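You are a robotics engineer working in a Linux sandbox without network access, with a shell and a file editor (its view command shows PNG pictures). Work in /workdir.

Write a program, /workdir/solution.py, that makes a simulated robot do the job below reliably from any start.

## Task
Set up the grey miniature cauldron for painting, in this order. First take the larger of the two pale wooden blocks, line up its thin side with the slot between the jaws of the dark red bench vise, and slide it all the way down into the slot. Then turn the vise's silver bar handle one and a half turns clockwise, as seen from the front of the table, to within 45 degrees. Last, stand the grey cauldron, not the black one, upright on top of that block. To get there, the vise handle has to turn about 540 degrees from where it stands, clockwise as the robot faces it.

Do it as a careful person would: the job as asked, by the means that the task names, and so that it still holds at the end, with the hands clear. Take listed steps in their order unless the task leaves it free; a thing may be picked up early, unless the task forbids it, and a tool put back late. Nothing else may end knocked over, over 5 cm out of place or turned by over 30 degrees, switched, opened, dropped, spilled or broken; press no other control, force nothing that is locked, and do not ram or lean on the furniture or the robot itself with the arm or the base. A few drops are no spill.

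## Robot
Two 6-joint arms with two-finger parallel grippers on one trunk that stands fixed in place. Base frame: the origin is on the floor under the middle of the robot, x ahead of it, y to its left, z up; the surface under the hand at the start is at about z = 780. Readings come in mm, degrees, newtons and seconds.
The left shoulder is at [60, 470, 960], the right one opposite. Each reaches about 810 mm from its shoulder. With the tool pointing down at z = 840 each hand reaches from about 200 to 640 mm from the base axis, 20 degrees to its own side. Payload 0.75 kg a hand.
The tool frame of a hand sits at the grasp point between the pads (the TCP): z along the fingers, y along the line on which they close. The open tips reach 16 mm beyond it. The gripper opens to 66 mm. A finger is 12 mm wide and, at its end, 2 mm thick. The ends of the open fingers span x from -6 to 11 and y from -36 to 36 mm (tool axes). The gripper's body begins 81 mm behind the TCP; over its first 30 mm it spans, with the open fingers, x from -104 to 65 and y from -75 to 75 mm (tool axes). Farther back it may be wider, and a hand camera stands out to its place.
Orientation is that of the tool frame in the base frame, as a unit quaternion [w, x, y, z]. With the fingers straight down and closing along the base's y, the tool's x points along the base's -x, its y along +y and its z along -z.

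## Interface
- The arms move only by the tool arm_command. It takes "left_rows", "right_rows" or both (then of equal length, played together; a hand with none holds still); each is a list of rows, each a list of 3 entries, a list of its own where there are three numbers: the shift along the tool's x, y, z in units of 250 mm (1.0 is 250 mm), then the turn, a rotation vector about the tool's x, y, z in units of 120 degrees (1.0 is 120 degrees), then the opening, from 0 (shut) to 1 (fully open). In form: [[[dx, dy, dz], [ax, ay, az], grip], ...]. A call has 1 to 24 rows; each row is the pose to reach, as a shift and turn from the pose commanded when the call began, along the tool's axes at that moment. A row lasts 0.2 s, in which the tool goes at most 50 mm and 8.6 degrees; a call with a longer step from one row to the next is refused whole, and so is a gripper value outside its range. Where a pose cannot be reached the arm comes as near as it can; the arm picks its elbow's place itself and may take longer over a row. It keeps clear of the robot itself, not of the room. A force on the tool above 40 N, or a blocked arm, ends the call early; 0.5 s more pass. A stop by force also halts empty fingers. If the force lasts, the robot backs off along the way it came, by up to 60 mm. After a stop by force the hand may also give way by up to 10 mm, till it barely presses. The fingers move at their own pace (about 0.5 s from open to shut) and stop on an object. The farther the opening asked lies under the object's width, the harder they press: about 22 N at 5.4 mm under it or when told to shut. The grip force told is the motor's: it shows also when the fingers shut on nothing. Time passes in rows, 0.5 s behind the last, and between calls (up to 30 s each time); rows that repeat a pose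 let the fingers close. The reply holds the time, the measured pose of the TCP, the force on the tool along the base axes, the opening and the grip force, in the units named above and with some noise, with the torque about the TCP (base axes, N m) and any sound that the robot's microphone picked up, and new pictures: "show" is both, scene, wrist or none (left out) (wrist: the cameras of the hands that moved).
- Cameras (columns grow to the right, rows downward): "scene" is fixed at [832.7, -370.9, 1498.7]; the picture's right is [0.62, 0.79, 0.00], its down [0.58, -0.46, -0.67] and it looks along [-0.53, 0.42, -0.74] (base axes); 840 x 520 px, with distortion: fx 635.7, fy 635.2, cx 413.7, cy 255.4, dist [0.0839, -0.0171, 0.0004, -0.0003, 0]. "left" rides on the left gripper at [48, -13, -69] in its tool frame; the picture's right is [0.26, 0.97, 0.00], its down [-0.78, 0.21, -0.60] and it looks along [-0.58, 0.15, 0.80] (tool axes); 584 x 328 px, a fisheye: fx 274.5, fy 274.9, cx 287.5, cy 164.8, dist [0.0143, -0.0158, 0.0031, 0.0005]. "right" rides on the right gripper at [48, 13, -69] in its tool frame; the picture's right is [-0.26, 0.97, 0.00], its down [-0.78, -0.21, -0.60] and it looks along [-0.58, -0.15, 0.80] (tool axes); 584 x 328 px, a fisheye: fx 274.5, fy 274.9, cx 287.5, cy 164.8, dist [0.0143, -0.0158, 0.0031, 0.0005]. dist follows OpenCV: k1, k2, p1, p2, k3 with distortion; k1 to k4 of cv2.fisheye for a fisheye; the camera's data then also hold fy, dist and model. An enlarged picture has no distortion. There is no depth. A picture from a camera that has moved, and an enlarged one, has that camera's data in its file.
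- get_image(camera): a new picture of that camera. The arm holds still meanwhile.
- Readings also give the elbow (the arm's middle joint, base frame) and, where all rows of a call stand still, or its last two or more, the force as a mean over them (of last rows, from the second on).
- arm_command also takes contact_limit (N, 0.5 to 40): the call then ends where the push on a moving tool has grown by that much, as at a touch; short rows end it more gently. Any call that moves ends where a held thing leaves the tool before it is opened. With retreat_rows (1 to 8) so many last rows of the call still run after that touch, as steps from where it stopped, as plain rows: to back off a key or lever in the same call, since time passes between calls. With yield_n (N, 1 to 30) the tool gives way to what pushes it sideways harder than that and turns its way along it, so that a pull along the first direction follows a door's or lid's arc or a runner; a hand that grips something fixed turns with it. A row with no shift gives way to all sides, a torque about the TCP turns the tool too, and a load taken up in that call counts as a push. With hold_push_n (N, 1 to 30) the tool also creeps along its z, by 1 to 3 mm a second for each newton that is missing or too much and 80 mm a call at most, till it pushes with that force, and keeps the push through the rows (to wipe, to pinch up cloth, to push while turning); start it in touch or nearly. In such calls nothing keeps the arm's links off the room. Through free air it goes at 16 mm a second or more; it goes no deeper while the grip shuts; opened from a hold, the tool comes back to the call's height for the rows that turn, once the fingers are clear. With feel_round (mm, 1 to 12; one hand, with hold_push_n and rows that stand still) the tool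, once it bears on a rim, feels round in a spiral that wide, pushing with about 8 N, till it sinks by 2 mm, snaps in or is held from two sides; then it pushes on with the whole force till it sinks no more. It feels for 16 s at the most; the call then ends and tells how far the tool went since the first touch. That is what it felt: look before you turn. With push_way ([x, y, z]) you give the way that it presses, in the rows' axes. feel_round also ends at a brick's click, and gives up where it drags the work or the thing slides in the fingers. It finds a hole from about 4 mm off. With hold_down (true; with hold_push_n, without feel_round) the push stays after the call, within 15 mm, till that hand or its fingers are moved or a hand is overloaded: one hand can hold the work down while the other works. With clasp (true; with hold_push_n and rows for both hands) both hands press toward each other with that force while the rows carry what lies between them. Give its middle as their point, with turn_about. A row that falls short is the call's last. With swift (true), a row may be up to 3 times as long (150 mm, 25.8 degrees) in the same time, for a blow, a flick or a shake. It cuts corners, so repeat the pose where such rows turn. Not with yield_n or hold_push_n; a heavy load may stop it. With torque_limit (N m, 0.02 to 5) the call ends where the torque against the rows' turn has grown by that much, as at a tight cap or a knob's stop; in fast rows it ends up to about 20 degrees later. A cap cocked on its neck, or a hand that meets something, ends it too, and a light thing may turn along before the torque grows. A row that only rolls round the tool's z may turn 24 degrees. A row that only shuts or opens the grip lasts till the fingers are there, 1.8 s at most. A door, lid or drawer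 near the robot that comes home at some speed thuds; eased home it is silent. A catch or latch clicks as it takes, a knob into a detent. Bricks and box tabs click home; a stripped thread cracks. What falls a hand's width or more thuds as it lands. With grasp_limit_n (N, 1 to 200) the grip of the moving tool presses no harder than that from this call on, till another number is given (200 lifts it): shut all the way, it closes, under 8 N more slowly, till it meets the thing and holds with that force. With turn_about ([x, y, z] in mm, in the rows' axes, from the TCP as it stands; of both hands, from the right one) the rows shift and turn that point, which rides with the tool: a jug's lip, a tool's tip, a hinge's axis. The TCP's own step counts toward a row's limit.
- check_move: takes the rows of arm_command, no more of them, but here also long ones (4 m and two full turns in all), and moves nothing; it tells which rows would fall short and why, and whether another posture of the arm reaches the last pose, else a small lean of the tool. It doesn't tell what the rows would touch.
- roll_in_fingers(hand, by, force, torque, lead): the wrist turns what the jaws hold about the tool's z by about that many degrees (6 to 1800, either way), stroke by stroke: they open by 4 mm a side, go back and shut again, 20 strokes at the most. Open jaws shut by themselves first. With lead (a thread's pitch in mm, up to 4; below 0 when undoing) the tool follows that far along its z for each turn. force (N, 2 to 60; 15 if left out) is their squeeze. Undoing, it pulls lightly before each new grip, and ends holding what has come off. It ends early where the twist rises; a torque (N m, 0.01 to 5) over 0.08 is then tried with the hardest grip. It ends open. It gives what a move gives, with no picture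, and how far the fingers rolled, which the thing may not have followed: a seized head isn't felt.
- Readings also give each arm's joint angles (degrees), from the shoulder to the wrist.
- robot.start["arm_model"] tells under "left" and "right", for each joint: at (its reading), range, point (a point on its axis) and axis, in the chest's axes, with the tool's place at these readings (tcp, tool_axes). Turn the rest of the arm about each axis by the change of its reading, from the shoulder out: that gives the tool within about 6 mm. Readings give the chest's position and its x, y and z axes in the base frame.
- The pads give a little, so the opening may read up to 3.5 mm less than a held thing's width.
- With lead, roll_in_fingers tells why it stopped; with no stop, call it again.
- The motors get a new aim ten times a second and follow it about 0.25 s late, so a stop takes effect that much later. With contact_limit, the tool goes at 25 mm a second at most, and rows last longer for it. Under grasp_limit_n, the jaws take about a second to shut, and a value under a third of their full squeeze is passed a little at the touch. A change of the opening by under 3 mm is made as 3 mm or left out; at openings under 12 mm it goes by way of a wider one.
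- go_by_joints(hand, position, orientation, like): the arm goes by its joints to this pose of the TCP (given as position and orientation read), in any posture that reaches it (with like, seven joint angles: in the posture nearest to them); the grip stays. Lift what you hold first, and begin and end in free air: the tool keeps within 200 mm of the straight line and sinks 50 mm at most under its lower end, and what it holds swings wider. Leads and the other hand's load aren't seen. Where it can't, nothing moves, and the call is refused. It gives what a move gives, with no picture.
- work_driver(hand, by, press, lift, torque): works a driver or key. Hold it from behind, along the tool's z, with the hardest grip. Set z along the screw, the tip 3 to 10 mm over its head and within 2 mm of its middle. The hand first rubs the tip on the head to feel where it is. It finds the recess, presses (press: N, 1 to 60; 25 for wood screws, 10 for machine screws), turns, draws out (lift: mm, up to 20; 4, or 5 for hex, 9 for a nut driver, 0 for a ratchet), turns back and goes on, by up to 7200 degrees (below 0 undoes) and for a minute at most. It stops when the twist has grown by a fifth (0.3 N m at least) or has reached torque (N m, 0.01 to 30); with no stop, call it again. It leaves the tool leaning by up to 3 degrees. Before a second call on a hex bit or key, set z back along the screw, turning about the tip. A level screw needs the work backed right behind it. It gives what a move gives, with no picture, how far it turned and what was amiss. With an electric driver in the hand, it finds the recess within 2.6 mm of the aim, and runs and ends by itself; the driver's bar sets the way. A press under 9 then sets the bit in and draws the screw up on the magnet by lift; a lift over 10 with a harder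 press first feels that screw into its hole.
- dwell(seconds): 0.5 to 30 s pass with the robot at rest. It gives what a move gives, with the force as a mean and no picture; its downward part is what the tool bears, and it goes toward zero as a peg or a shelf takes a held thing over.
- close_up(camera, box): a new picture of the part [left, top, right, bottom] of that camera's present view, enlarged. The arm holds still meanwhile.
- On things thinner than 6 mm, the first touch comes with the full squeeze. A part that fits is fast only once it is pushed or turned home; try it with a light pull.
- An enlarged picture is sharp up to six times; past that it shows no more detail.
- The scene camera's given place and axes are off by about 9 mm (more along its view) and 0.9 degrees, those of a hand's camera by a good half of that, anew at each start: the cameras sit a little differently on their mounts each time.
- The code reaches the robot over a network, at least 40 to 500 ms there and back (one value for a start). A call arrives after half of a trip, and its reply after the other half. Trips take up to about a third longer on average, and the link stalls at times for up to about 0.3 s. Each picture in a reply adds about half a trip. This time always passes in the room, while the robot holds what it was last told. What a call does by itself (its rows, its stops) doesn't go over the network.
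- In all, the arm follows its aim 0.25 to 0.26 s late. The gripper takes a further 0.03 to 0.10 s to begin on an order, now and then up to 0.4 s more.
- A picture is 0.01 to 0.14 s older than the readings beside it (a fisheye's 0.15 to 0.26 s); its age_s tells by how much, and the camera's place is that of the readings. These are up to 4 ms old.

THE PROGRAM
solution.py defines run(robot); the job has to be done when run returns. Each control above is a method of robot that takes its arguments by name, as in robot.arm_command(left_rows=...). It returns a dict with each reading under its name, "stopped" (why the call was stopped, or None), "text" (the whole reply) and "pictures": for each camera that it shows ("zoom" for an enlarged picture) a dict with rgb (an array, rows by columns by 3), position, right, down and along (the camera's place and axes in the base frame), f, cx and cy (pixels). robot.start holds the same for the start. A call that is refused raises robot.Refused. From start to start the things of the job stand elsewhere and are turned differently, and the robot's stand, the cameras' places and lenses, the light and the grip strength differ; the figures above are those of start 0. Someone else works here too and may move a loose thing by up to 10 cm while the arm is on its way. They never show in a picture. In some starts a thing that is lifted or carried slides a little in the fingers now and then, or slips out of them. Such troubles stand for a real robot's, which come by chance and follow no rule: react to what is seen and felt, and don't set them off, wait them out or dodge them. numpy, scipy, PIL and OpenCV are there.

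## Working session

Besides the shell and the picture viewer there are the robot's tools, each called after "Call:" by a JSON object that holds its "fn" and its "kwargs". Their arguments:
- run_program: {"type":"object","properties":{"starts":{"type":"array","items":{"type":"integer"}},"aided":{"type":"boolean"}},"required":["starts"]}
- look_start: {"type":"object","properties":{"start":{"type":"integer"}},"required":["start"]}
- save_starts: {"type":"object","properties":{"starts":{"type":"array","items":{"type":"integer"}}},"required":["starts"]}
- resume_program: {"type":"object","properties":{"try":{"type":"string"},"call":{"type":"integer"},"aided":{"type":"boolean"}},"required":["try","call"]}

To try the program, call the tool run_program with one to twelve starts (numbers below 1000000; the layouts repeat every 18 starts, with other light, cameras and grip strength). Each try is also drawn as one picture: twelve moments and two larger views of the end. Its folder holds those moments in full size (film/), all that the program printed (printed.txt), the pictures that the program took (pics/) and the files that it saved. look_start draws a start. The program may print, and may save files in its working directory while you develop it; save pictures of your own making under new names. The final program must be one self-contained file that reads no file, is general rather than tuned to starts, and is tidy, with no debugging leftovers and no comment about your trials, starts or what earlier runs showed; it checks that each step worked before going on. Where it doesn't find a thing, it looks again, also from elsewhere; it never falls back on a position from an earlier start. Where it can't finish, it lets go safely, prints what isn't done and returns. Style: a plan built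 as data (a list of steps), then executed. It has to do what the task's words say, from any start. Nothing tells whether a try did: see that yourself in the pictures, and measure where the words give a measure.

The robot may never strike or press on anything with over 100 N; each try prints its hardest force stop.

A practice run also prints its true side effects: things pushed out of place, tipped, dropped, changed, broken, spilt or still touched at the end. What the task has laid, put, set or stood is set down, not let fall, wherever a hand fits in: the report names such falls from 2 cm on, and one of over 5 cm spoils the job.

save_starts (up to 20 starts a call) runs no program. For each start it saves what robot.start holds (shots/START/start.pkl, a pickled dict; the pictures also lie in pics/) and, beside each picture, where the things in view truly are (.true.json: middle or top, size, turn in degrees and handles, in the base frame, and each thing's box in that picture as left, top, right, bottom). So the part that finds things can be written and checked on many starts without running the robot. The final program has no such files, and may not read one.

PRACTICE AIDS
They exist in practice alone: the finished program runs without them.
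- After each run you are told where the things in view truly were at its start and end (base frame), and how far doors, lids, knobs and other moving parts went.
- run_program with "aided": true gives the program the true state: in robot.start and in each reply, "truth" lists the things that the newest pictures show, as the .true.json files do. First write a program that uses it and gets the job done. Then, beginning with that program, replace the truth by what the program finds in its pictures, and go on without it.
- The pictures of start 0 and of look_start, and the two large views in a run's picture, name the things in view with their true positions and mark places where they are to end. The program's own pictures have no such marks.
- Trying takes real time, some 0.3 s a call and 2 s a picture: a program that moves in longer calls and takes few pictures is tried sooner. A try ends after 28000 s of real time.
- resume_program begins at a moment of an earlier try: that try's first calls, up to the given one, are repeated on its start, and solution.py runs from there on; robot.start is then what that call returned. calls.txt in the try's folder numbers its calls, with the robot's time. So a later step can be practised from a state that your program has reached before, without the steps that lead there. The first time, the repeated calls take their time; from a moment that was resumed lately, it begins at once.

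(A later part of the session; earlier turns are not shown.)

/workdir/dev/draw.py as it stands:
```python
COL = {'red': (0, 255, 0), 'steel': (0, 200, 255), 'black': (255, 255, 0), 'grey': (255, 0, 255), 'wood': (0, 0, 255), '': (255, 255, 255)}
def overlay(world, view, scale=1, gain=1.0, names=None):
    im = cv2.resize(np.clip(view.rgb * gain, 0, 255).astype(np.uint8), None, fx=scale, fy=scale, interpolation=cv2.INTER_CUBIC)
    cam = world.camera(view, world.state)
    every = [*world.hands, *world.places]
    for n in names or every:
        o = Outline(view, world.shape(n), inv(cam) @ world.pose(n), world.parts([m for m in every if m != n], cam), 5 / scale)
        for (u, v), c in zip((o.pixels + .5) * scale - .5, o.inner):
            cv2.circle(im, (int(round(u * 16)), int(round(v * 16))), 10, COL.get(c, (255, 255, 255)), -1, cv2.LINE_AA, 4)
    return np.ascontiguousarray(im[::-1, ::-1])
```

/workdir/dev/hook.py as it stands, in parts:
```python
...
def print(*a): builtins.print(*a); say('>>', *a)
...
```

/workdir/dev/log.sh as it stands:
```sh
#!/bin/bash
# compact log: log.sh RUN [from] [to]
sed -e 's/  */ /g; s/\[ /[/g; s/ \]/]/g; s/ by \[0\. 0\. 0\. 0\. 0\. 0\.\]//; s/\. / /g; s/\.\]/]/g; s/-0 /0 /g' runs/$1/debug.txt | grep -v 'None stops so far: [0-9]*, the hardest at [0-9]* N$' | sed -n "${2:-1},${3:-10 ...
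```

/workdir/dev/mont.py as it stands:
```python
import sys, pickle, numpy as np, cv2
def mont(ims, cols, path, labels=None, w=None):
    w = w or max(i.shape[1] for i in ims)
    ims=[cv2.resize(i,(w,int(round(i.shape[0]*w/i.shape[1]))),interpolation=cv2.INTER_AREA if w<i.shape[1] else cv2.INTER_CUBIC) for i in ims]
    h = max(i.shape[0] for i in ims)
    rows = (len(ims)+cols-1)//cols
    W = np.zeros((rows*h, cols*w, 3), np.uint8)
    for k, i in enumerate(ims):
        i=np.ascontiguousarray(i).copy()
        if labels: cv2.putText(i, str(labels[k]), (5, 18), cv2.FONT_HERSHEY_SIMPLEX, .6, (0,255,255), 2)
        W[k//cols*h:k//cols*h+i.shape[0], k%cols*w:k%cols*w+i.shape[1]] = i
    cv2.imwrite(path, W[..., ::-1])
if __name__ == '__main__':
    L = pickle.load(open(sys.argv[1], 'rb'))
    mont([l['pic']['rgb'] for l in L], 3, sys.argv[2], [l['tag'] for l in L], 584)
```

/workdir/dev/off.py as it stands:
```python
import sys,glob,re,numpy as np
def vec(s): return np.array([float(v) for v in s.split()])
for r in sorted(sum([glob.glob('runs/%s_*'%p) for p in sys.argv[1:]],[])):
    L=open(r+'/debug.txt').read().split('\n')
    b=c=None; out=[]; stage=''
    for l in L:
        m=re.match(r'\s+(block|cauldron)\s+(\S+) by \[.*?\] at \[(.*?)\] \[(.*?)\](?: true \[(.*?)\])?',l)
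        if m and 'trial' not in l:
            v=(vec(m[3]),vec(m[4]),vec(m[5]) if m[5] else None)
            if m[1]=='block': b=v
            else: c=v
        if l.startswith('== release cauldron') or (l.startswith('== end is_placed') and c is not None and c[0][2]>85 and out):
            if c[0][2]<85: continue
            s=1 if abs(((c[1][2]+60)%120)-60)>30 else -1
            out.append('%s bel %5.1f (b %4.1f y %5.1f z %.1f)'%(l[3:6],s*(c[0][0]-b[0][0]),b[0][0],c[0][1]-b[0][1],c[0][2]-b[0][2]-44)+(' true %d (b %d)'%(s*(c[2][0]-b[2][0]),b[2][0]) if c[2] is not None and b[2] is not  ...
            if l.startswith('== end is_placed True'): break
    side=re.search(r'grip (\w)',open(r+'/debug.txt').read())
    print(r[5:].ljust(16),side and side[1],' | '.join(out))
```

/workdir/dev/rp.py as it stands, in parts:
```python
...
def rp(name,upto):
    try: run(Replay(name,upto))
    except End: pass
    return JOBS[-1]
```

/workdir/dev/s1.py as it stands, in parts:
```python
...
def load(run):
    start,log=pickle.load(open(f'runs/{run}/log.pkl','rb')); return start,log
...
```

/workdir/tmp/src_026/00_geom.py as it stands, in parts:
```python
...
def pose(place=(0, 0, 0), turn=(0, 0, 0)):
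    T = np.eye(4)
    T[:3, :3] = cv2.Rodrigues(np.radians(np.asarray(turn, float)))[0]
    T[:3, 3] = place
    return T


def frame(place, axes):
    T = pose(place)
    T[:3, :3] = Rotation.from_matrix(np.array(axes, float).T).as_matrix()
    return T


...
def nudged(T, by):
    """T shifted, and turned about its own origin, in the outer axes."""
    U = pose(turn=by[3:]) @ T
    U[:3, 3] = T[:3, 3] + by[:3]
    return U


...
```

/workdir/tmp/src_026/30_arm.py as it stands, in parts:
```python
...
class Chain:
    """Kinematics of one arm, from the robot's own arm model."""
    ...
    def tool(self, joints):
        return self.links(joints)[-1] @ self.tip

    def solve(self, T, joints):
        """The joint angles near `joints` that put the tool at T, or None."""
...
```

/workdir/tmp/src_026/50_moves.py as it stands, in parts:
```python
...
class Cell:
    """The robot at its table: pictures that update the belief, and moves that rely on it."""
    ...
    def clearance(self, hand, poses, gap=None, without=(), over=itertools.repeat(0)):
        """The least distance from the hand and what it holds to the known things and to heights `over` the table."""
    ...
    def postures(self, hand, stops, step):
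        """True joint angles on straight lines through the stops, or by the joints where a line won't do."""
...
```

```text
truly, at the start (base frame, mm): wooden block middle [410.0, 150.0, 800.0], turned -90.0 degrees; vise jaws top [631.0, 120.0, 810.0], turned -90.0 degrees; vise handle middle [531.0, 120.0, 824.0], turned to 0.0 degrees (shut -1440.0, open 3720.0); miniature cauldron middle [410.0, 30.0, 804.0], turned -90.0 degrees; grey cauldron bail middle [428.0, 30.0, 813.0], turned to -115.0 degrees (shut -115.0, open 115.0); blank card tag middle [525.0, -65.0, 780.0], turned -87.0 degrees; craft stick middle [555.0, 18.0, 781.0], turned 1.0 degrees; craft stick middle [559.0, 2.0, 781.0], turned 2.0 degrees; craft stick middle [559.0, 34.0, 781.0], turned -1.0 degrees; craft stick middle [555.0, 50.0, 781.0], turned -2.0 degrees; rubber stamp middle [600.0, -50.0, 818.0], turned -85.0 degrees; vise jaw middle [605.0, 120.0, 824.0], slid to 0.0 (shut 31.0, open -12.0); ink pad middle [595.0, -210.0, 788.0], turned -90.0 degrees; wooden disc middle [538.0, 380.0, 785.0], turned -90.0 degrees; sanding disc middle [736.0, -80.0, 860.0], turned to 0.0 degrees (shut 0.0, open 360.0); short dowel middle [600.0, 312.0, 784.0], turned 2.0 degrees
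truly, at the end (base frame, mm): wooden block middle [632.0, 119.0, 830.0], turned -90.0 degrees; vise jaws top [631.0, 120.0, 810.0], turned -90.0 degrees; vise handle middle [536.0, 120.0, 824.0], turned to 552.3 degrees (shut -1440.0, open 3720.0); miniature cauldron middle [636.0, 121.0, 874.0], turned -33.0 degrees; right outlet switch middle [590.0, -335.0, 824.0], turned to 12.0 degrees (shut -12.0, open 12.0); wooden disc middle [538.0, 380.0, 785.0], turned -90.0 degrees; ink pad middle [595.0, -210.0, 788.0], turned -90.0 degrees; short dowel middle [600.0, 312.0, 784.0], turned 2.0 degrees; short dowel middle [606.0, 292.0, 784.0], turned -1.0 degrees; short dowel middle [612.0, 272.0, 784.0], turned -4.0 degrees; blank card tag middle [525.0, -65.0, 780.0], turned -87.0 degrees; grey cauldron bail middle [646.0, 135.0, 883.0], turned to -115.0 degrees (shut -115.0, open 115.0); vise jaw middle [610.0, 120.0, 824.0], slid to 4.6 (shut 31.0, open -12.0); rubber stamp middle [600.0, -50.0, 818.0], turned -85.0 degrees; craft stick middle [555.0, 50.0, 781.0], turned -2.0 degrees; craft stick middle [559.0, 34.0, 781.0], turned -1.0 degrees
truly, parts that move: vise handle turns from -1440 (shut) to 3720 (open) degrees: 0 at the start, 0 to 552.3 on the way, 552.3 at the end; grey cauldron bail turns from -115 (shut) to 115 (open) degrees: -115 at the start, -115 to -115 on the way, -115 at the end; vise jaw slides from 31 (shut) to -12 (open) mm: 0 at the start, 0 to 4.6 on the way, 4.6 at the end; sanding disc turns from 0 (shut) to 360 (open) degrees: 0 at the start, 0 to 0 on the way, 0 at the end; right outlet switch turns from -12 (shut) to 12 (open) degrees: 12 at the start, 12 to 12 on the way, 12 at the end; turntable plate turns from 0 (shut) to 360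 (open) degrees: -0 at the start, -0 to -0 on the way, -0 at the end; sander switch turns from -12 (shut) to 12 (open) degrees: -12 at the start, -12 to -12 on the way, -12 at the end
Done. The handle has turned 552 degrees.
END 310.6 calls 160 cpu 90.2

start 83: the program ran to its end; ended at 282 s after 160 calls; force stops 0; side effects: none; picture: runs/027_start83/film.png
truly, at the start (base frame, mm): wooden block middle [410.0, -50.0, 800.0], turned -90.0 degrees; vise jaws top [631.0, -80.0, 810.0], turned -90.0 degrees; vise handle middle [531.0, -80.0, 824.0], turned to 0.0 degrees (shut -1440.0, open 3720.0); miniature cauldron middle [410.0, -170.0, 804.0], turned -90.0 degrees; grey cauldron bail middle [428.0, -170.0, 813.0], turned to -115.0 degrees (shut -115.0, open 115.0); wooden disc middle [538.0, 180.0, 785.0], turned -90.0 degrees; blank card tag middle [525.0, -265.0, 780.0], turned -87.0 degrees; short dowel middle [600.0, 112.0, 784.0], turned 2.0 degrees; rubber stamp middle [600.0, -250.0, 818.0], turned -85.0 degrees; short dowel middle [606.0, 92.0, 784.0], turned -1.0 degrees; craft stick middle [559.0, -198.0, 781.0], turned 2.0 degrees; short dowel middle [612.0, 72.0, 784.0], turned -4.0 degrees; craft stick middle [555.0, -182.0, 781.0], turned 1.0 degrees; vise jaw middle [605.0, -80.0, 824.0], slid to 0.0 (shut 31.0, open -12.0); craft stick middle [559.0, -166.0, 781.0], turned -1.0 degrees; craft stick middle [555.0, -150.0, 781.0], turned -2.0 degrees
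truly, at the end (base frame, mm): wooden block middle [632.0, -83.0, 830.0], turned -90.0 degrees; vise jaws top [631.0, -80.0, 810.0], turned -90.0 degrees; vise handle middle [536.0, -80.0, 824.0], turned to 542.4 degrees (shut -1440.0, open 3720.0); miniature cauldron middle [635.0, -85.0, 874.0], turned -152.0 degrees; blank card tag middle [525.0, -265.0, 780.0], turned -87.0 degrees; wooden disc middle [538.0, 180.0, 785.0], turned -90.0 degrees; rubber stamp middle [600.0, -250.0, 818.0], turned -85.0 degrees; craft stick middle [559.0, -198.0, 781.0], turned 2.0 degrees; ink pad middle [595.0, -410.0, 788.0], turned -90.0 degrees; craft stick middle [555.0, -182.0, 781.0], turned 1.0 degrees; craft stick middle [559.0, -166.0, 781.0], turned -1.0 degrees; craft stick middle [555.0, -150.0, 781.0], turned -2.0 degrees; grey cauldron bail middle [644.0, -100.0, 883.0], turned to -115.0 degrees (shut -115.0, open 115.0); short dowel middle [600.0, 112.0, 784.0], turned 2.0 degrees; vise jaw middle [610.0, -80.0, 824.0], slid to 4.5 (shut 31.0, open -12.0); wooden cube middle [615.0, 515.0, 795.0], turned -105.0 degrees
truly, parts that move: vise handle turns from -1440 (shut) to 3720 (open) degrees: 0 at the start, 0 to 542.4 on the way, 542.4 at the end; grey cauldron bail turns from -115 (shut) to 115 (open) degrees: -115 at the start, -115 to -115 on the way, -115 at the end; vise jaw slides from 31 (shut) to -12 (open) mm: 0 at the start, 0 to 4.5 on the way, 4.5 at the end; turntable plate turns from 0 (shut) to 360 (open) degrees: -0 at the start, -0 to -0 on the way, -0 at the end; sanding disc turns from 0 (shut) to 360 (open) degrees: 0 at the start, 0 to 0 on the way, 0 at the end; right outlet switch turns from -12 (shut) to 12 (open) degrees: 12 at the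 start, 12 to 12 on the way, 12 at the end
Done. The handle has turned 542 degrees.
END 281.6 calls 160 cpu 84.7
```

```bash
cd /workdir; python3 dev/off.py 027; for r in 75 81; do echo "#### $r"; dev/log.sh 027_start$r | awk '/== lay cauldron/{f=1} f{print} /Setback/{if(f) exit}' | grep -v "vise 0"; done
```

```text
027_start72      r rel bel   4.3 (b  0.9 y  -0.7 z 0.1)
027_start73      l rel bel   4.0 (b  1.5 y  -3.6 z 0.4)
027_start74      l rel bel   4.5 (b  1.3 y   5.2 z -0.2)
027_start75      r rel bel   3.6 (b  0.8 y  -0.9 z 0.5)
027_start76      r rel bel   4.7 (b  1.1 y   0.0 z 0.4)
027_start77      l rel bel   4.8 (b  1.2 y  -0.3 z -0.3)
027_start78      l rel bel   4.6 (b  1.0 y  -3.8 z -0.6)
027_start79      r rel bel   3.1 (b  0.9 y  -4.5 z 0.6)
027_start80      l rel bel   3.8 (b  1.3 y   1.5 z 1.1)
027_start81      r rel bel   4.1 (b  0.6 y  -1.0 z -0.4)
027_start82      l rel bel   4.2 (b  1.1 y   1.3 z -0.4)
027_start83      r rel bel   4.2 (b  0.6 y  -3.3 z 0.3)
#### 75
== lay cauldron call 108
 move r 13 to [621.3 -77.2 926] off [-1.4 0.6 -3.6] q [27 46 63 62 36 -78] F [-19.6, -10.7, 2.6] gap 48.8 
 move l 14 to [554.3 65.9 905.9] off [0.4 1.7 -4.4] q [33 42 63 27 46 -53] F [-19.4, 11.8, -0.3] gap 65.9 
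 pic 46 right call 111 t 226.0
 cauldron 0.52 by [-0.1 0 0 -0.3 0.5 -0.2] at [-6.8 0.6 116.7] [-0.1 0.5 119.8]
 pic 47 left call 112 t 226.0
 block 0.56 by [1.7 0 -0.2 0 0 0.4] at [0.6 0.1 49.6] [-0.2 0.2 0.3]
 cauldron 0.39 by [-1.3 -0.3 0.1 -0.3 0.5 -0.3] at [-5.9 -0.4 116.9] [-0.7 0.5 119.6]
 spin cauldron [0 0 174] None
 cauldron 0.43 by [0 0 0 0.1 -0.1 0.5] at [-5.9 -0.3 116.9] [-0.4 -0.8 -65.9]
== lower cauldron call 112
 move r 4 to [630.5 -78.1 912.6] off [-0.7 0.9 -2.3] q [24 53 53 61 45 -80] F [-24.0, -9.7, 2.5] gap 48.8 
 pic 48 right call 114 t 230.1
 cauldron 0.51 by [0.1 -0.1 -0.2 -0.1 -0.4 0.2] at [3.1 0.3 104.7] [-0.5 -0.4 -59.4]
 pic 49 left call 115 t 230.1
 block 0.52 by [0.1 0 -0.1 0 -0.1 0.2] at [0.7 0.1 49.5] [-0.3 0.2 0.5]
 cauldron 0.44 by [-0.2 -0.1 0 0.1 0.3 0.2] at [3 0.4 104.7] [-0.3 -0.1 -59.2]
 ease 5 [-1.7 0.2 11.1] -> [0 0.6 1.9] in 11 F [-14.3, -4.6, 4.0]
 pic 50 right call 127 t 243.6
 cauldron 0.53 by [-0.1 -0.2 0.1 -0.7 -0.9 0.1] at [3.7 0 95.2] [-1.2 -0.7 -59.2]
 pic 51 left call 128 t 243.6
 block 0.42 by [0 0 -0.1 0 0 0.1] at [0.8 0.1 49.5] [-0.3 0.1 0.6]
 cauldron 0.44 by [-0.1 0.1 -0.1 0.6 0.7 0.2] at [3.7 0.1 95] [-0.2 -0.4 -59]
 ease 1 [-1 -0.1 1.6] -> [0.3 -0.4 -0.1] in 1 F [-24.4, -9.6, 2.3]
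 pic 52 right call 130 t 246.2
 cauldron 0.51 by [0.1 0 0.2 -0.4 -0.7 0] at [4.3 -0.9 93.9] [-1 -0.6 -58.9]
 pic 53 left call 131 t 246.2
 block 0.45 by [0 0 -0.1 0 0 0.1] at [0.8 0.1 49.4] [-0.3 0.1 0.7]
 cauldron 0.42 by [0 0.1 0 0.5 0.6 0.2] at [4.4 -0.8 93.9] [-0.2 -0.2 -58.8]
== end lower True [-0.4 -1 0.4 -0.4 -0.3 0.5]
== release cauldron call 131
 grip r 62.8 -> 62.9 0.1 F [-11.9, -3.9, 3.4]
 move r 6 to [613.8 -117.5 926.1] off [0.6 0.2 -2.6] q [21 45 66 67 46 -88] F [23.2, 9.8, -5.9] gap 62.9 
== end release None 
== end lay None 
 move r 25 to [534.3 -70.3 949.4] off [-1.3 2.3 2.7] q [50 41 56 -36 62 61] F [-2.0, -3.5, -7.3] gap 65.9 
 pic 54 right call 136 t 258.3
 pic 55 left call 137 t 258.3
 pic 56 right call 138 t 258.3
 cauldron 0.07 at [4.4 -0.8 93.9] [-0.2 -0.2 -58.8]
 cauldron 0.11 at [4.4 -0.8 93.9] [-0.2 -0.2 -58.8]
>> Setback: the check after "stand the grey cauldron on the block" has failed.
#### 81
== lay cauldron call 111
 move r 15 to [627.7 -85.4 924.2] off [0 -1.1 -1.8] q [27 45 65 61 31 -78] F [-20.0, -11.3, 2.1] gap 49.0 
 move l 13 to [558.3 71.6 919] off [1.6 1 -5] q [32 40 66 32 43 -49] F [-19.6, 12.1, -0.4] gap 65.9 
 pic 46 right call 114 t 261.9
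 cauldron 0.49 by [0.1 0 0.4 -0.2 -0.2 -0.2] at [3.7 -5 117.6] [-0.7 0.3 -60.8]
 pic 47 left call 115 t 261.9
 block 0.64 by [1.5 0 0 -0.1 0 0.3] at [0.6 -3.4 49.4] [-0.4 0.2 -0.4]
 cauldron 0.46 by [1.3 1.4 0.3 0 -0.1 -0.2] at [5.4 -5.5 117.9] [-0.7 0.2 -61]
 spin cauldron [0 0 0] None
 cauldron 0.47 by [0.1 0 0 0 0 0.5] at [5.5 -5.6 117.9] [-0.7 0.2 -60.5]
== lower cauldron call 115
 move r 3 to [626.9 -84.9 910.1] off [0.4 1.1 1.9] q [27 46 66 64 30 -81] F [4.3, 1.5, 4.3] gap 49.0 
 pic 48 right call 117 t 267.1
 cauldron 0.49 by [0 -0.1 -0.3 -0.2 0 -0.2] at [4.9 -3.5 106.6] [-0.2 0 -60.7]
 pic 49 left call 118 t 267.1
 block 0.65 by [0.2 0 0 0 0 0.1] at [0.6 -3.4 49.4] [-0.4 0.2 -0.4]
 cauldron 0.50 by [-0.1 -0.3 -0.5 -0.3 0.3 -0.2] at [4.6 -3.7 106.1] [-0.3 0.4 -60.9]
 ease 5 [0.1 -0.3 12.7] -> [0 -0.4 3.5] in 6 F [6.3, 2.0, 3.5]
 pic 50 right call 125 t 277.5
 cauldron 0.48 by [0 0 0 0.2 0 -0] at [4.5 -4.7 95.5] [0.1 0.4 -61.2]
 pic 51 left call 126 t 277.5
 block 0.59 by [-0.1 0 0 0 0 -0.1] at [0.6 -3.4 49.4] [-0.4 0.2 -0.4]
 cauldron 0.50 by [0.1 -0.6 -0.4 -0.2 0 0] at [4.2 -4.7 95.6] [0 0.5 -61.1]
 ease 1 [-0.3 -1.4 2.3] -> [-0.2 -0.1 0.2] in 2 F [2.8, 1.2, 5.1]
 pic 52 right call 129 t 282.9
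 cauldron 0.49 by [-0.1 0.2 0.2 0.2 -0.1 -0.1] at [4.8 -4.3 92.9] [0.4 0.2 -61.2]
 pic 53 left call 130 t 282.9
 block 0.56 by [0 0 0 0 0 -0] at [0.6 -3.4 49.4] [-0.4 0.2 -0.4]
 cauldron 0.50 by [0.1 -0.2 0 -0.2 0.1 -0] at [4.7 -4.4 93] [0.3 0.4 -61.2]
== end lower True [0.1 -1.1 -0.3 0.4 0 -0.8]
== release cauldron call 130
 grip r 62.9 -> 62.9 0.1 F [-1.2, 0.5, 3.9]
 move r 5 to [603.9 -123.2 919.3] off [-1.2 0.1 -4.3] q [24 38 80 74 30 -93] F [19.7, 9.1, -6.7] gap 62.9 
== end release None 
== end lay None 
 move r 27 to [524.2 -55.9 955.6] off [-2.9 -2.1 -6.6] q [51 38 64 -37 55 63] F [-0.7, -4.3, -8.2] gap 65.9 
 pic 54 right call 135 t 297.4
 pic 55 left call 136 t 297.4
 pic 56 right call 137 t 297.4
 cauldron 0.15 at [4.7 -4.4 93] [0.3 0.4 -61.2]
 cauldron 0.19 at [4.7 -4.4 93] [0.3 0.4 -61.2]
>> Setback: the check after "stand the grey cauldron on the block" has failed.
```

```bash
cd /workdir; cat > dev/path.py <<'E'
import sys,pickle,numpy as np
np.set_printoptions(linewidth=200,suppress=True,precision=1)
ns={}; exec(''.join(open('/workdir/src/'+f).read() for f in sorted(__import__('os').listdir('/workdir/src')) if f.endswith('.py')),ns); globals().update(ns)
run,side,a,b=sys.argv[1],sys.argv[2],int(sys.argv[3]),int(sys.argv[4])
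start,log=pickle.load(open(f'runs/{run}/log.pkl','rb'))
ch=Chain(start,side)
def rd(r):
    w,x,y,z=r[side+'_orientation']; return frame(r[side+'_position'],Rotation.from_quat([x,y,z,w]).as_matrix().T), np.array(r[side+'_joint angles'])[ch.used]
# rebuild aim
aim=rd(start)[0]
for i,(k,kw,r) in enumerate(log[:b],1):
    if k=='go_by_joints' and kw['hand']==side:
        w,x,y,z=kw['orientation']; aim=frame(kw['position'],Rotation.from_quat([x,y,z,w]).as_matrix().T)
    if k=='arm_command' and side+'_rows' in kw:
        Ts=[nudged(aim,np.r_[np.array(x[0])*250,np.array(x[1])*120]) for x in kw[side+'_rows']]
        if i>=a:
            q=rd(log[i-2][2])[1]; print('call',i,'from',rd(log[i-2][2])[0][:3,3],q,'t',log[i-2][2]['clock'],'->',r['clock'])
            for T in Ts:
                q2=ch.solve(T,q); q=q if q2 is None else q2
                print('   ',T[:3,3],'z',(T[:3,2]*100).round(0),'y',(T[:3,1]*100).round(0),'q',q.round(0))
            print('   end',rd(r)[0][:3,3],rd(r)[1],r['stopped'],[l for l in r['text'].split('\n') if l and not l.startswith(('left_','right_','clock','chest'))])
        aim=Ts[-1] if not r['stopped'] else rd(r)[0]
E
python3 dev/path.py 027_start75 right 132 135
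```

```text
Traceback (most recent call last):
  File "/workdir/dev/path.py", line 17, in <module>
    q=rd(log[i-2][2])[1]; print('call',i,'from',rd(log[i-2][2])[0][:3,3],q,'t',log[i-2][2]['clock'],'->',r['clock'])
      ~~^^^^^^^^^^^^^
  File "/workdir/dev/path.py", line 8, in rd
    w,x,y,z=r[side+'_orientation']; return frame(r[side+'_position'],Rotation.from_quat([x,y,z,w]).as_matrix().T), np.array(r[side+'_joint angles'])[ch.used]
            ~^^^^^^^^^^^^^^^^^^^^^
KeyError: 'right_orientation'
```

```bash
cd /workdir; python3 dev/path.py 027_start81 right 132 134 | cut -c1-220; for r in runs/02[3-7]_*; do echo -n "$(basename $r) "; grep -A3 "== end lay None" $r/debug.txt | grep "  move" | tail -1 | sed -e 's/  */ /g; s/\[ /[/g' | cut -d' ' -f3-4 | tr '\n' ' ';  grep -A3 "== release cauldron" $r/debug.txt | grep "  move" | head -1 | sed -e 's/  */ /g; s/\[ /[/g; s/off.*q/q/; s/F .*//' | cut -d' ' -f4- ; done | tail -42
```

```text
call 132 from [626.  -85.4 895.1] [ 26.7  46.8  67.3  68.3  28.9 -85.7] t 287.2 -> 289.6
    [  62.6 -453.3 1082.3] z [-14. -43. -89.] y [ 92.  28. -28.] q [  73.  -49.  128.  181. -128.  -37.]
    [  63.4 -453.4 1072.3] z [-14. -44. -89.] y [ 92.  28. -28.] q [  73.  -49.  130.  181. -127.  -37.]
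    [  64.  -453.6 1062.3] z [-14. -44. -89.] y [ 92.  28. -29.] q [  72.  -49.  132.  180. -125.  -38.]
    [  64.7 -453.8 1052.3] z [-14. -44. -89.] y [ 92.  28. -29.] q [  72.  -50.  134.  180. -123.  -38.]
    [  65.4 -453.9 1042.3] z [-15. -44. -89.] y [ 92.  28. -29.] q [  72.  -50.  136.  180. -121.  -39.]
    [  66.  -454.1 1032.3] z [-15. -44. -89.] y [ 92.  28. -29.] q [  71.  -50.  138.  180. -119.  -39.]
    [  66.  -454.1 1032.3] z [-15. -44. -89.] y [ 92.  28. -29.] q [  71.  -50.  138.  180. -119.  -39.]
   end [ 602.7 -123.1  915. ] [ 23.9  38.   79.8  73.9  30.4 -93.4] None ["right joints allow a turn about the tool's z of: [270.0, -80.0]"]
call 133 from [ 602.7 -123.1  915. ] [ 23.9  38.   79.8  73.9  30.4 -93.4] t 289.6 -> 295.7
    [  64.6 -441.  1037.9] z [-16. -47. -87.] y [ 90.  29. -32.] q [  74.  -46.  136.  181. -119.  -38.]
    [  64.8 -429.6 1041.1] z [-17. -49. -85.] y [ 88.  31. -35.] q [  74.  -42.  134.  182. -119.  -39.]
    [  65.4 -418.7 1043.8] z [-19. -51. -84.] y [ 86.  32. -39.] q [  74.  -38.  132.  183. -119.  -40.]
    [  66.4 -408.5 1046.2] z [-21. -53. -82.] y [ 84.  33. -43.] q [  74.  -35.  131.  184. -119.  -42.]
    [  67.8 -399.  1048.1] z [-22. -54. -81.] y [ 82.  35. -46.] q [  74.  -32.  129.  184. -119.  -45.]
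    [  69.3 -390.2 1049.7] z [-24. -55. -80.] y [ 79.  36. -49.] q [  73.  -30.  128.  185. -119.  -47.]
    [  71.1 -382.1 1051. ] z [-26. -56. -79.] y [ 76.  38. -53.] q [  72.  -28.  126.  185. -119.  -50.]
    [  72.9 -374.9 1051.9] z [-28. -56. -78.] y [ 73.  40. -55.] q [  72.  -26.  125.  186. -119.  -53.]
    [  74.6 -368.4 1052.6] z [-30. -56. -77.] y [ 70.  42. -58.] q [  71.  -24.  124.  187. -119.  -55.]
    [  76.3 -362.7 1052.9] z [-32. -55. -77.] y [ 67.  44. -60.] q [  70.  -23.  123.  187. -119.  -58.]
    [  77.8 -357.8 1053. ] z [-34. -54. -77.] y [ 63.  47. -62.] q [  69.  -22.  123.  188. -119.  -61.]
    [  79.1 -353.7 1052.9] z [-36. -53. -77.] y [ 60.  50. -63.] q [  68.  -22.  122.  189. -118.  -64.]
    [  79.9 -350.4 1052.5] z [-38. -51. -77.] y [ 57.  52. -63.] q [  67.  -21.  122.  190. -118.  -67.]
    [  80.4 -347.7 1051.9] z [-40. -49. -78.] y [ 54.  56. -63.] q [  66.  -21.  122.  190. -117.  -70.]
    [  80.3 -345.8 1051.2] z [-41. -46. -79.] y [ 52.  59. -62.] q [  65.  -22.  122.  191. -117.  -72.]
    [  79.6 -344.5 1050.2] z [-43. -43. -80.] y [ 50.  62. -60.] q [  64.  -22.  122.  192. -116.  -75.]
    [  78.3 -343.7 1049.1] z [-44. -40. -81.] y [ 48.  66. -58.] q [  63.  -24.  123.  193. -115.  -77.]
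    [  76.3 -343.5 1047.7] z [-45. -36. -82.] y [ 46.  69. -55.] q [  62.  -25.  124.  194. -113.  -80.]
    [  73.5 -343.7 1046.3] z [-45. -31. -83.] y [ 45.  73. -52.] q [  61.  -27.  125.  195. -112.  -82.]
    [  69.9 -344.2 1044.6] z [-46. -27. -85.] y [ 44.  76. -47.] q [  61.  -29.  126.  197. -110.  -84.]
    [  65.5 -345.1 1042.7] z [-45. -22. -86.] y [ 44.  79. -43.] q [  60.  -31.  127.  198. -109.  -85.]
    [  60.2 -346.1 1040.7] z [-45. -16. -88.] y [ 43.  82. -37.] q [  60.  -34.  129.  199. -107.  -86.]
    [  54.  -347.2 1038.5] z [-44. -10. -89.] y [ 43.  85. -31.] q [  61.  -37.  131.  200. -105.  -87.]
    [  47.  -348.4 1036. ] z [-42.  -5. -91.] y [ 44.  87. -24.] q [  62.  -41.  132.  201. -102.  -87.]
   end [516.4 -60.8 923.3] [ 48.1  38.   65.2 -25.   52.5  45.1] None ["right joints allow a turn about the tool's z of: [130.0, -220.0]"]
call 134 from [516.4 -60.8 923.3] [ 48.1  38.   65.2 -25.   52.5  45.1] t 295.7 -> 297.4
    [  40.8 -347.8 1030.2] z [-38.  -3. -93.] y [ 40.  89. -20.] q [ 66. -43. 134.  20.  99.  94.]
    [  34.2 -346.9 1023.7] z [-33.  -2. -94.] y [ 37.  92. -15.] q [ 72. -44. 135.  18.  96.  96.]
    [  27.1 -345.7 1016.4] z [-28.  -1. -96.] y [ 33.  94. -11.] q [ 80. -45. 136.  16.  93. 100.]
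    [  27.1 -345.7 1016.4] z [-28.  -1. -96.] y [ 33.  94. -11.] q [ 80. -45. 136.  16.  93. 100.]
   end [521.3 -58.  949. ] [ 51.   37.8  64.  -37.4  55.   62.8] None ["right joints allow a turn about the tool's z of: [110.0, -230.0]"]
023_start53 l 8 6 to [611.9 144.3 943. ] q [28. 36. 69. 16. 36. -23.] 
024_start103346 r 1 5 to [615.3 147.4 939. ] q [23. 38. 68. 39. 41. -60.] 
024_start1301 l 13 6 to [637.3 117.8 957.2] q [23. 53. 35. 34. 63. -53.] 
024_start214462 024_start2417 l 28 6 to [609.7 149.7 943.7] q [26. 32. 77. 32. 28. -42.] 
024_start325579 l 8 5 to [638.5 130.9 959. ] q [27. 39. 63. 23. 35. -28.] 
024_start3533 l 7 6 to [633.7 125.6 958. ] q [29. 39. 63. 13. 34. -17.] 
024_start4649 l 15 6 to [617.2 164.9 928.3] q [18. 38. 79. 76. 38. -96.] 
024_start5765 l 16 5 to [608.6 148.3 944.4] q [28. 32. 77. 21. 27. -27.] 
024_start6881 l 9 6 to [634.8 115.8 956.2] q [28. 41. 61. 21. 35. -28.] 
024_start7998 l 11 6 to [609.2 149.8 935.8] q [22. 39. 66. 38. 46. -60.] 
024_start81114 l 7 6 to [607.6 144.8 936.8] q [28. 34. 74. 15. 30. -23.] 
024_start92230 l 1 5 to [609. -120.1 925.2] q [23. 40. 76. 72. 35. -93.] 
025_start214462 r 3 6 to [632.8 111. 943.7] q [29. 44. 55. 15. 41. -22.] 
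025_start2417 l 8 6 to [608. 150.5 944. ] q [27. 33. 76. 24. 28. -31.] 
025_start45 l 1 5 to [604.4 -115. 922.4] q [25. 38. 78. 72. 30. -92.] 
025_start46 l 3 5 to [634.9 114.4 942.3] q [29. 44. 54. 12. 42. -18.] 
025_start47 r 27 5 to [427.8 -231.1 852.1] q [14. 22. 127. 99. 47. -144.] 
025_start49 l 7 5 to [610.4 152. 944.4] q [27. 33. 76. 21. 28. -23.] 
026_start60 l 27 6 to [608.3 155.6 925.9] q [20. 36. 82. 74. 34. -93.] 
026_start61 r 3 6 to [613.9 -121.5 926.8] q [22. 41. 72. 69. 39. -88.] 
026_start62 l 24 6 to [606.4 160.7 925.7] q [20. 35. 84. 75. 32. -94.] 
026_start63 l 1 5 to [628. -76.9 948.4] q [26. 45. 61. 58. 35. -77.] 
026_start64 l 7 5 to [634.6 118.2 940.8] q [29. 44. 55. 11. 42. -17.] 
026_start65 l 1 5 to [624.6 -72.3 941.8] q [26. 49. 52. 51. 45. -70.] 
026_start66 r 26 6 to [603.1 -121.1 923.3] q [25. 37. 79. 70. 29. -89.] 
026_start67 l 14 5 to [621.3 160.4 945.4] q [20. 39. 67. 45. 45. -65.] 
026_start68 r 26 6 to [610.8 -121.9 926.3] q [23. 40. 76. 74. 34. -92.] 
026_start69 l 16 6 to [604.7 140.8 940. ] q [29. 33. 77. 18. 26. -24.] 
026_start70 l 1 6 to [608.3 -118. 925.2] q [24. 39. 77. 72. 33. -92.] 
026_start71 l 8 6 to [608.7 151.3 942.1] q [27. 33. 77. 19. 27. -22.] 
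027_start72 6 to [612.2 -118.3 922.4] q [22. 42. 71. 69. 40. -94.] 
027_start73 l 12 6 to [625. 155.8 939.8] q [19. 43. 60. 44. 52. -69.] 
027_start74 l 7 5 to [636.4 127.3 956.6] q [28. 40. 62. 17. 35. -21.] 
027_start75 r 25 6 to [613.8 -117.5 926.1] q [21. 45. 66. 67. 46. -88.] 
027_start76 l 2 5 to [606.2 -116.9 919.6] q [23. 40. 76. 72. 35. -95.] 
027_start77 l 7 6 to [632.6 120.8 957.5] q [29. 39. 63. 12. 33. -17.] 
027_start78 l 8 6 to [609.5 135.9 941.4] q [29. 37. 67. 12. 38. -24.] 
027_start79 r 27 6 to [613.2 -126.1 927. ] q [22. 40. 74. 70. 37. -86.] 
027_start80 l 10 5 to [612.3 154.2 938.3] q [23. 36. 70. 39. 40. -57.] 
027_start81 r 27 5 to [603.9 -123.2 919.3] q [24. 38. 80. 74. 30. -93.] 
027_start82 l 8 6 to [633.7 118. 942.2] q [28. 45. 53. 19. 45. -29.] 
027_start83 r 23 6 to [623.4 -75.5 942.7] q [27. 45. 60. 53. 35. -69.] 
```

```bash
cd /workdir; cat dev/rp.py; grep -n "def nudged" -A4 src/00_geom.py; grep -n "def change" -A4 src/00_geom.py; grep -n "def blend" -A5 src/00_geom.py;  grep -n "def aimed" -A6 src/00_geom.py
```

```text
"""offline: run the program on a run's log up to a call; then `job` is there"""
exec(open('dev/lib2.py').read())
class End(BaseException): pass
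class Replay:
    class Refused(Exception): pass
    def __init__(s,run,upto):
        s.start,log=pickle.load(open(f'runs/{run}/log.pkl','rb')); s.log=log[:upto]; s.n=0
    def __getattr__(s,k):
        def g(**kw):
            if s.n>=len(s.log): raise End()
            name,_,r=s.log[s.n]; s.n+=1; assert name==k,(name,k,s.n); return r
        return g
JOBS=[]
_init=Job.__init__
def _i(s,r): JOBS.append(s); _init(s,r)
Job.__init__=_i
def rp(name,upto):
    try: run(Replay(name,upto))
    except End: pass
    return JOBS[-1]
66:def nudged(T, by):
67-    """T shifted, and turned about its own origin, in the outer axes."""
68-    U = pose(turn=by[3:]) @ T
69-    U[:3, 3] = T[:3, 3] + by[:3]
70-    return U
60:def change(A, B):
61-    """The shift and turn that lead from pose A to pose B, in the axes of A."""
62-    D = inv(A) @ B
63-    return np.r_[D[:3, 3], turn_of(D)]
64-
73:def blend(A, B, share):
74-    by = change(A, B) * share
75-    return A @ pose(by[:3], by[3:])
76-
77-
78-def raised(T, height):
82:def aimed(place, lean=0.0, heading=0.0):
83-    """Tool pose: fingers down, leaned forward by `lean`, then swung to `heading` about the vertical."""
84-    return pose(place, (0, 0, heading)) @ pose(turn=(0, 180 - lean, 0))
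85-
86-
87-def wrap(angle, period=360.0):
88-    return (angle + period / 2) % period - period / 2
```

```bash
cd /workdir; cat dev/lib2.py | head -20; cat > dev/path.py <<'E'
exec(open('dev/rp.py').read())
import sys
name,upto=sys.argv[1],int(sys.argv[2])
rec=[]
_m=Cell.move
def mv(s,hand,stops,step=8.0,free=True):
    if s.robot.n>=upto-int(sys.argv[3]):
        path=s.postures(hand,stops,step); P=[hand.chain.tool(q) for q in path]
        pot=s.world.pose('cauldron')[:3,3]
        print('move at call',s.robot.n,'stops',len(stops),'here clear %.1f'%s.clearance(hand,[s.world.pose(hand.side)]),'tcp-pot',s.world.pose(hand.side)[:3,3]-pot)
        for q,T in list(zip(path,P))[::2]: print('   ',(T[:3,3]-pot).round(0),q.round(0),'clear %.1f'%s.clearance(hand,[T]))
    return _m(s,hand,stops,step,free)
Cell.move=mv
job=rp(name,upto)
pickle.dump(job.world.state,open('tmp/st.pkl','wb'))
E
(OMP_NUM_THREADS=1 python3 dev/path.py 027_start81 133 2 > tmp/p81.txt 2>&1 &) ; OMP_NUM_THREADS=1 python3 dev/path.py 027_start75 134 2; sleep 15; cat tmp/p81.txt
```

```text
import sys, pickle, time, glob
sys.path.insert(0,'dev')
for f in sorted(glob.glob('src/[0-8]*.py')): exec(compile(open(f).read(),f,'exec'))
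from mont import mont
np.set_printoptions(linewidth=200, suppress=True, precision=2)
exec(open('dev/draw.py').read())
move at call 132 stops 1 here clear 4.2 tcp-pot [-1.7 -5.3 29.1]
    [ -5. -12.  33.] [ 23.  52.  56.  65.  41. -83.] clear 4.5
    [-10. -25.  41.] [ 22.  49.  60.  66.  41. -85.] clear 8.5
    [-16. -38.  50.] [ 21.  46.  64.  67.  42. -87.] clear 14.4
move at call 133 stops 1 here clear 20.4 tcp-pot [-18.65 -44.79  51.19]
    [-28. -37.  47.] [ 22.  45.  65.  64.  43. -82.] clear 14.1
    [-46. -24.  38.] [ 24.  44.  65.  56.  44. -70.] clear 2.9
    [-61. -14.  30.] [ 26.  44.  64.  47.  45. -58.] clear 2.8
    [-75.  -6.  24.] [ 29.  44.  63.  39.  47. -46.] clear 14.1
    [-87.  -1.  18.] [ 31.  44.  63.  31.  48. -34.] clear 23.2
    [-96.   2.  15.] [ 33.  43.  62.  23.  49. -22.] clear 29.5
    [-102.    4.   14.] [ 36.  43.  61.  14.  51. -10.] clear 24.4
    [-107.    5.   16.] [38. 43. 60.  6. 52.  2.] clear 20.2
    [-109.    6.   21.] [40. 42. 60. -2. 53. 14.] clear 16.3
    [-110.    8.   29.] [ 43.  42.  59. -10.  55.  26.] clear 13.5
    [-110.   10.   41.] [ 45.  42.  58. -18.  56.  38.] clear 10.7
    [-109.   14.   56.] [ 47.  42.  58. -27.  57.  50.] clear 4.1
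    [-109.   19.   75.] [ 49.  41.  57. -35.  59.  62.] clear 0.7
move at call 131 stops 1 here clear 2.6 tcp-pot [-3.99 -5.08 25.76]
    [ -8. -13.  31.] [ 25.  45.  70.  72.  31. -86.] clear 3.5
    [-17. -27.  41.] [ 24.  41.  75.  74.  31. -89.] clear 10.5
    [-26. -42.  51.] [ 23.  38.  79.  75.  32. -92.] clear 20.3
move at call 132 stops 1 here clear 18.7 tcp-pot [-27.02 -42.23  46.53]
    [-36. -33.  44.] [ 24.  38.  79.  72.  33. -87.] clear 13.1
    [-53. -18.  39.] [ 26.  38.  78.  64.  35. -75.] clear 5.1
    [-69.  -6.  34.] [ 28.  38.  76.  56.  37. -63.] clear 8.3
    [-83.   3.  28.] [ 30.  38.  75.  47.  39. -52.] clear 21.1
    [-96.   9.  23.] [ 32.  38.  74.  39.  40. -40.] clear 29.3
    [-106.   13.   19.] [ 34.  38.  73.  31.  42. -29.] clear 25.6
    [-113.   15.   17.] [ 36.  38.  71.  22.  44. -17.] clear 20.4
    [-118.   15.   16.] [38. 38. 70. 14. 46. -5.] clear 17.2
    [-120.   15.   18.] [40. 38. 69.  6. 48.  6.] clear 13.1
    [-120.   15.   23.] [42. 38. 68. -3. 50. 18.] clear 11.1
    [-118.   14.   31.] [ 44.  38.  66. -11.  51.  29.] clear 10.2
    [-115.   15.   43.] [ 46.  38.  65. -19.  53.  41.] clear 9.2
    [-112.   16.   58.] [ 48.  38.  64. -28.  55.  53.] clear 6.5
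    [-108.   19.   77.] [ 50.  38.  63. -36.  57.  64.] clear 3.8
```

```bash
cd /workdir; grep -n -B6 -A6 '!!' runs/027_start76/debug.txt | sed -e 's/  */ /g; s/\[ /[/g' | cut -c1-260 | head -40; grep -n "clearance(" src/*.py
```

```text
108- pic 27 left call 52 t 82.9
109- vise 0.51 by [-0. 0.1 -0.1 0. 0. -0. ] at [627.8 -84.1 780.9] -0.9
110- block 0.42 by [-0.3 -0. 0. -0. 0.2 0. ] at [0.4 3.1 49.1] [0.1 -0.6 0.1]
111-== end lower True [0.3 3.1 -0.9 0.1 -0.6 0.1]
112-== release block call 52
113- grip r 52.9 -> 52.9 0.2 F [5.7, 5.3, 3.6]
114: !! 54 arm_command stopped in row 4 (right hand): the force on the tool passed its limit at 40 N (the readings are from after the stop); the commanded pose is now the measured one stopped in row 4 (right hand): the force on the tool passed its limit at 40 
115- move r 6 to [582.8 -58.6 891.8] off [30.1 1.6 -26. ] q [45. 56. 50. -47. 43. 67.] F [-18.2, -19.0, 3.0] gap 52.9 STOPPED
116-== end release None 
117-== end lay None 
118- move r 7 to [514.1 -42.5 912.2] off [2.7 0.1 8.3] q [53. 40. 67. -43. 49. 70.] F [14.4, 17.0, -3.6] gap 66.0 
119- move l 2 to [558.2 73.8 916.7] off [-1.6 0.8 4.8] q [32. 39. 67. 32. 44. -47.] F [-20.5, 11.3, -0.4] gap 66.0 
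120- pic 28 right call 57 t 90.8
src/50_moves.py:66:    def clearance(self, hand, poses, gap=None, without=(), over=itertools.repeat(0)):
src/50_moves.py:137:        wanted = min(14, self.clearance(hand, [here]) - 1.5, self.clearance(hand, [goal]) - 1.5)
src/50_moves.py:146:                room = self.clearance(hand, poses, over=over)
src/50_moves.py:169:            room = [min(5, self.clearance(hand, [blend(here, T, .3), T])) for T in ways]
src/50_moves.py:177:        room = self.clearance(hand, poses[:1], gap, without)
src/70_job.py:246:        if self.find('cauldron') and self.clearance(self.worker, arc, 0.0, ('vise', 'jaw', 'handle', 'block')) < 4:
```

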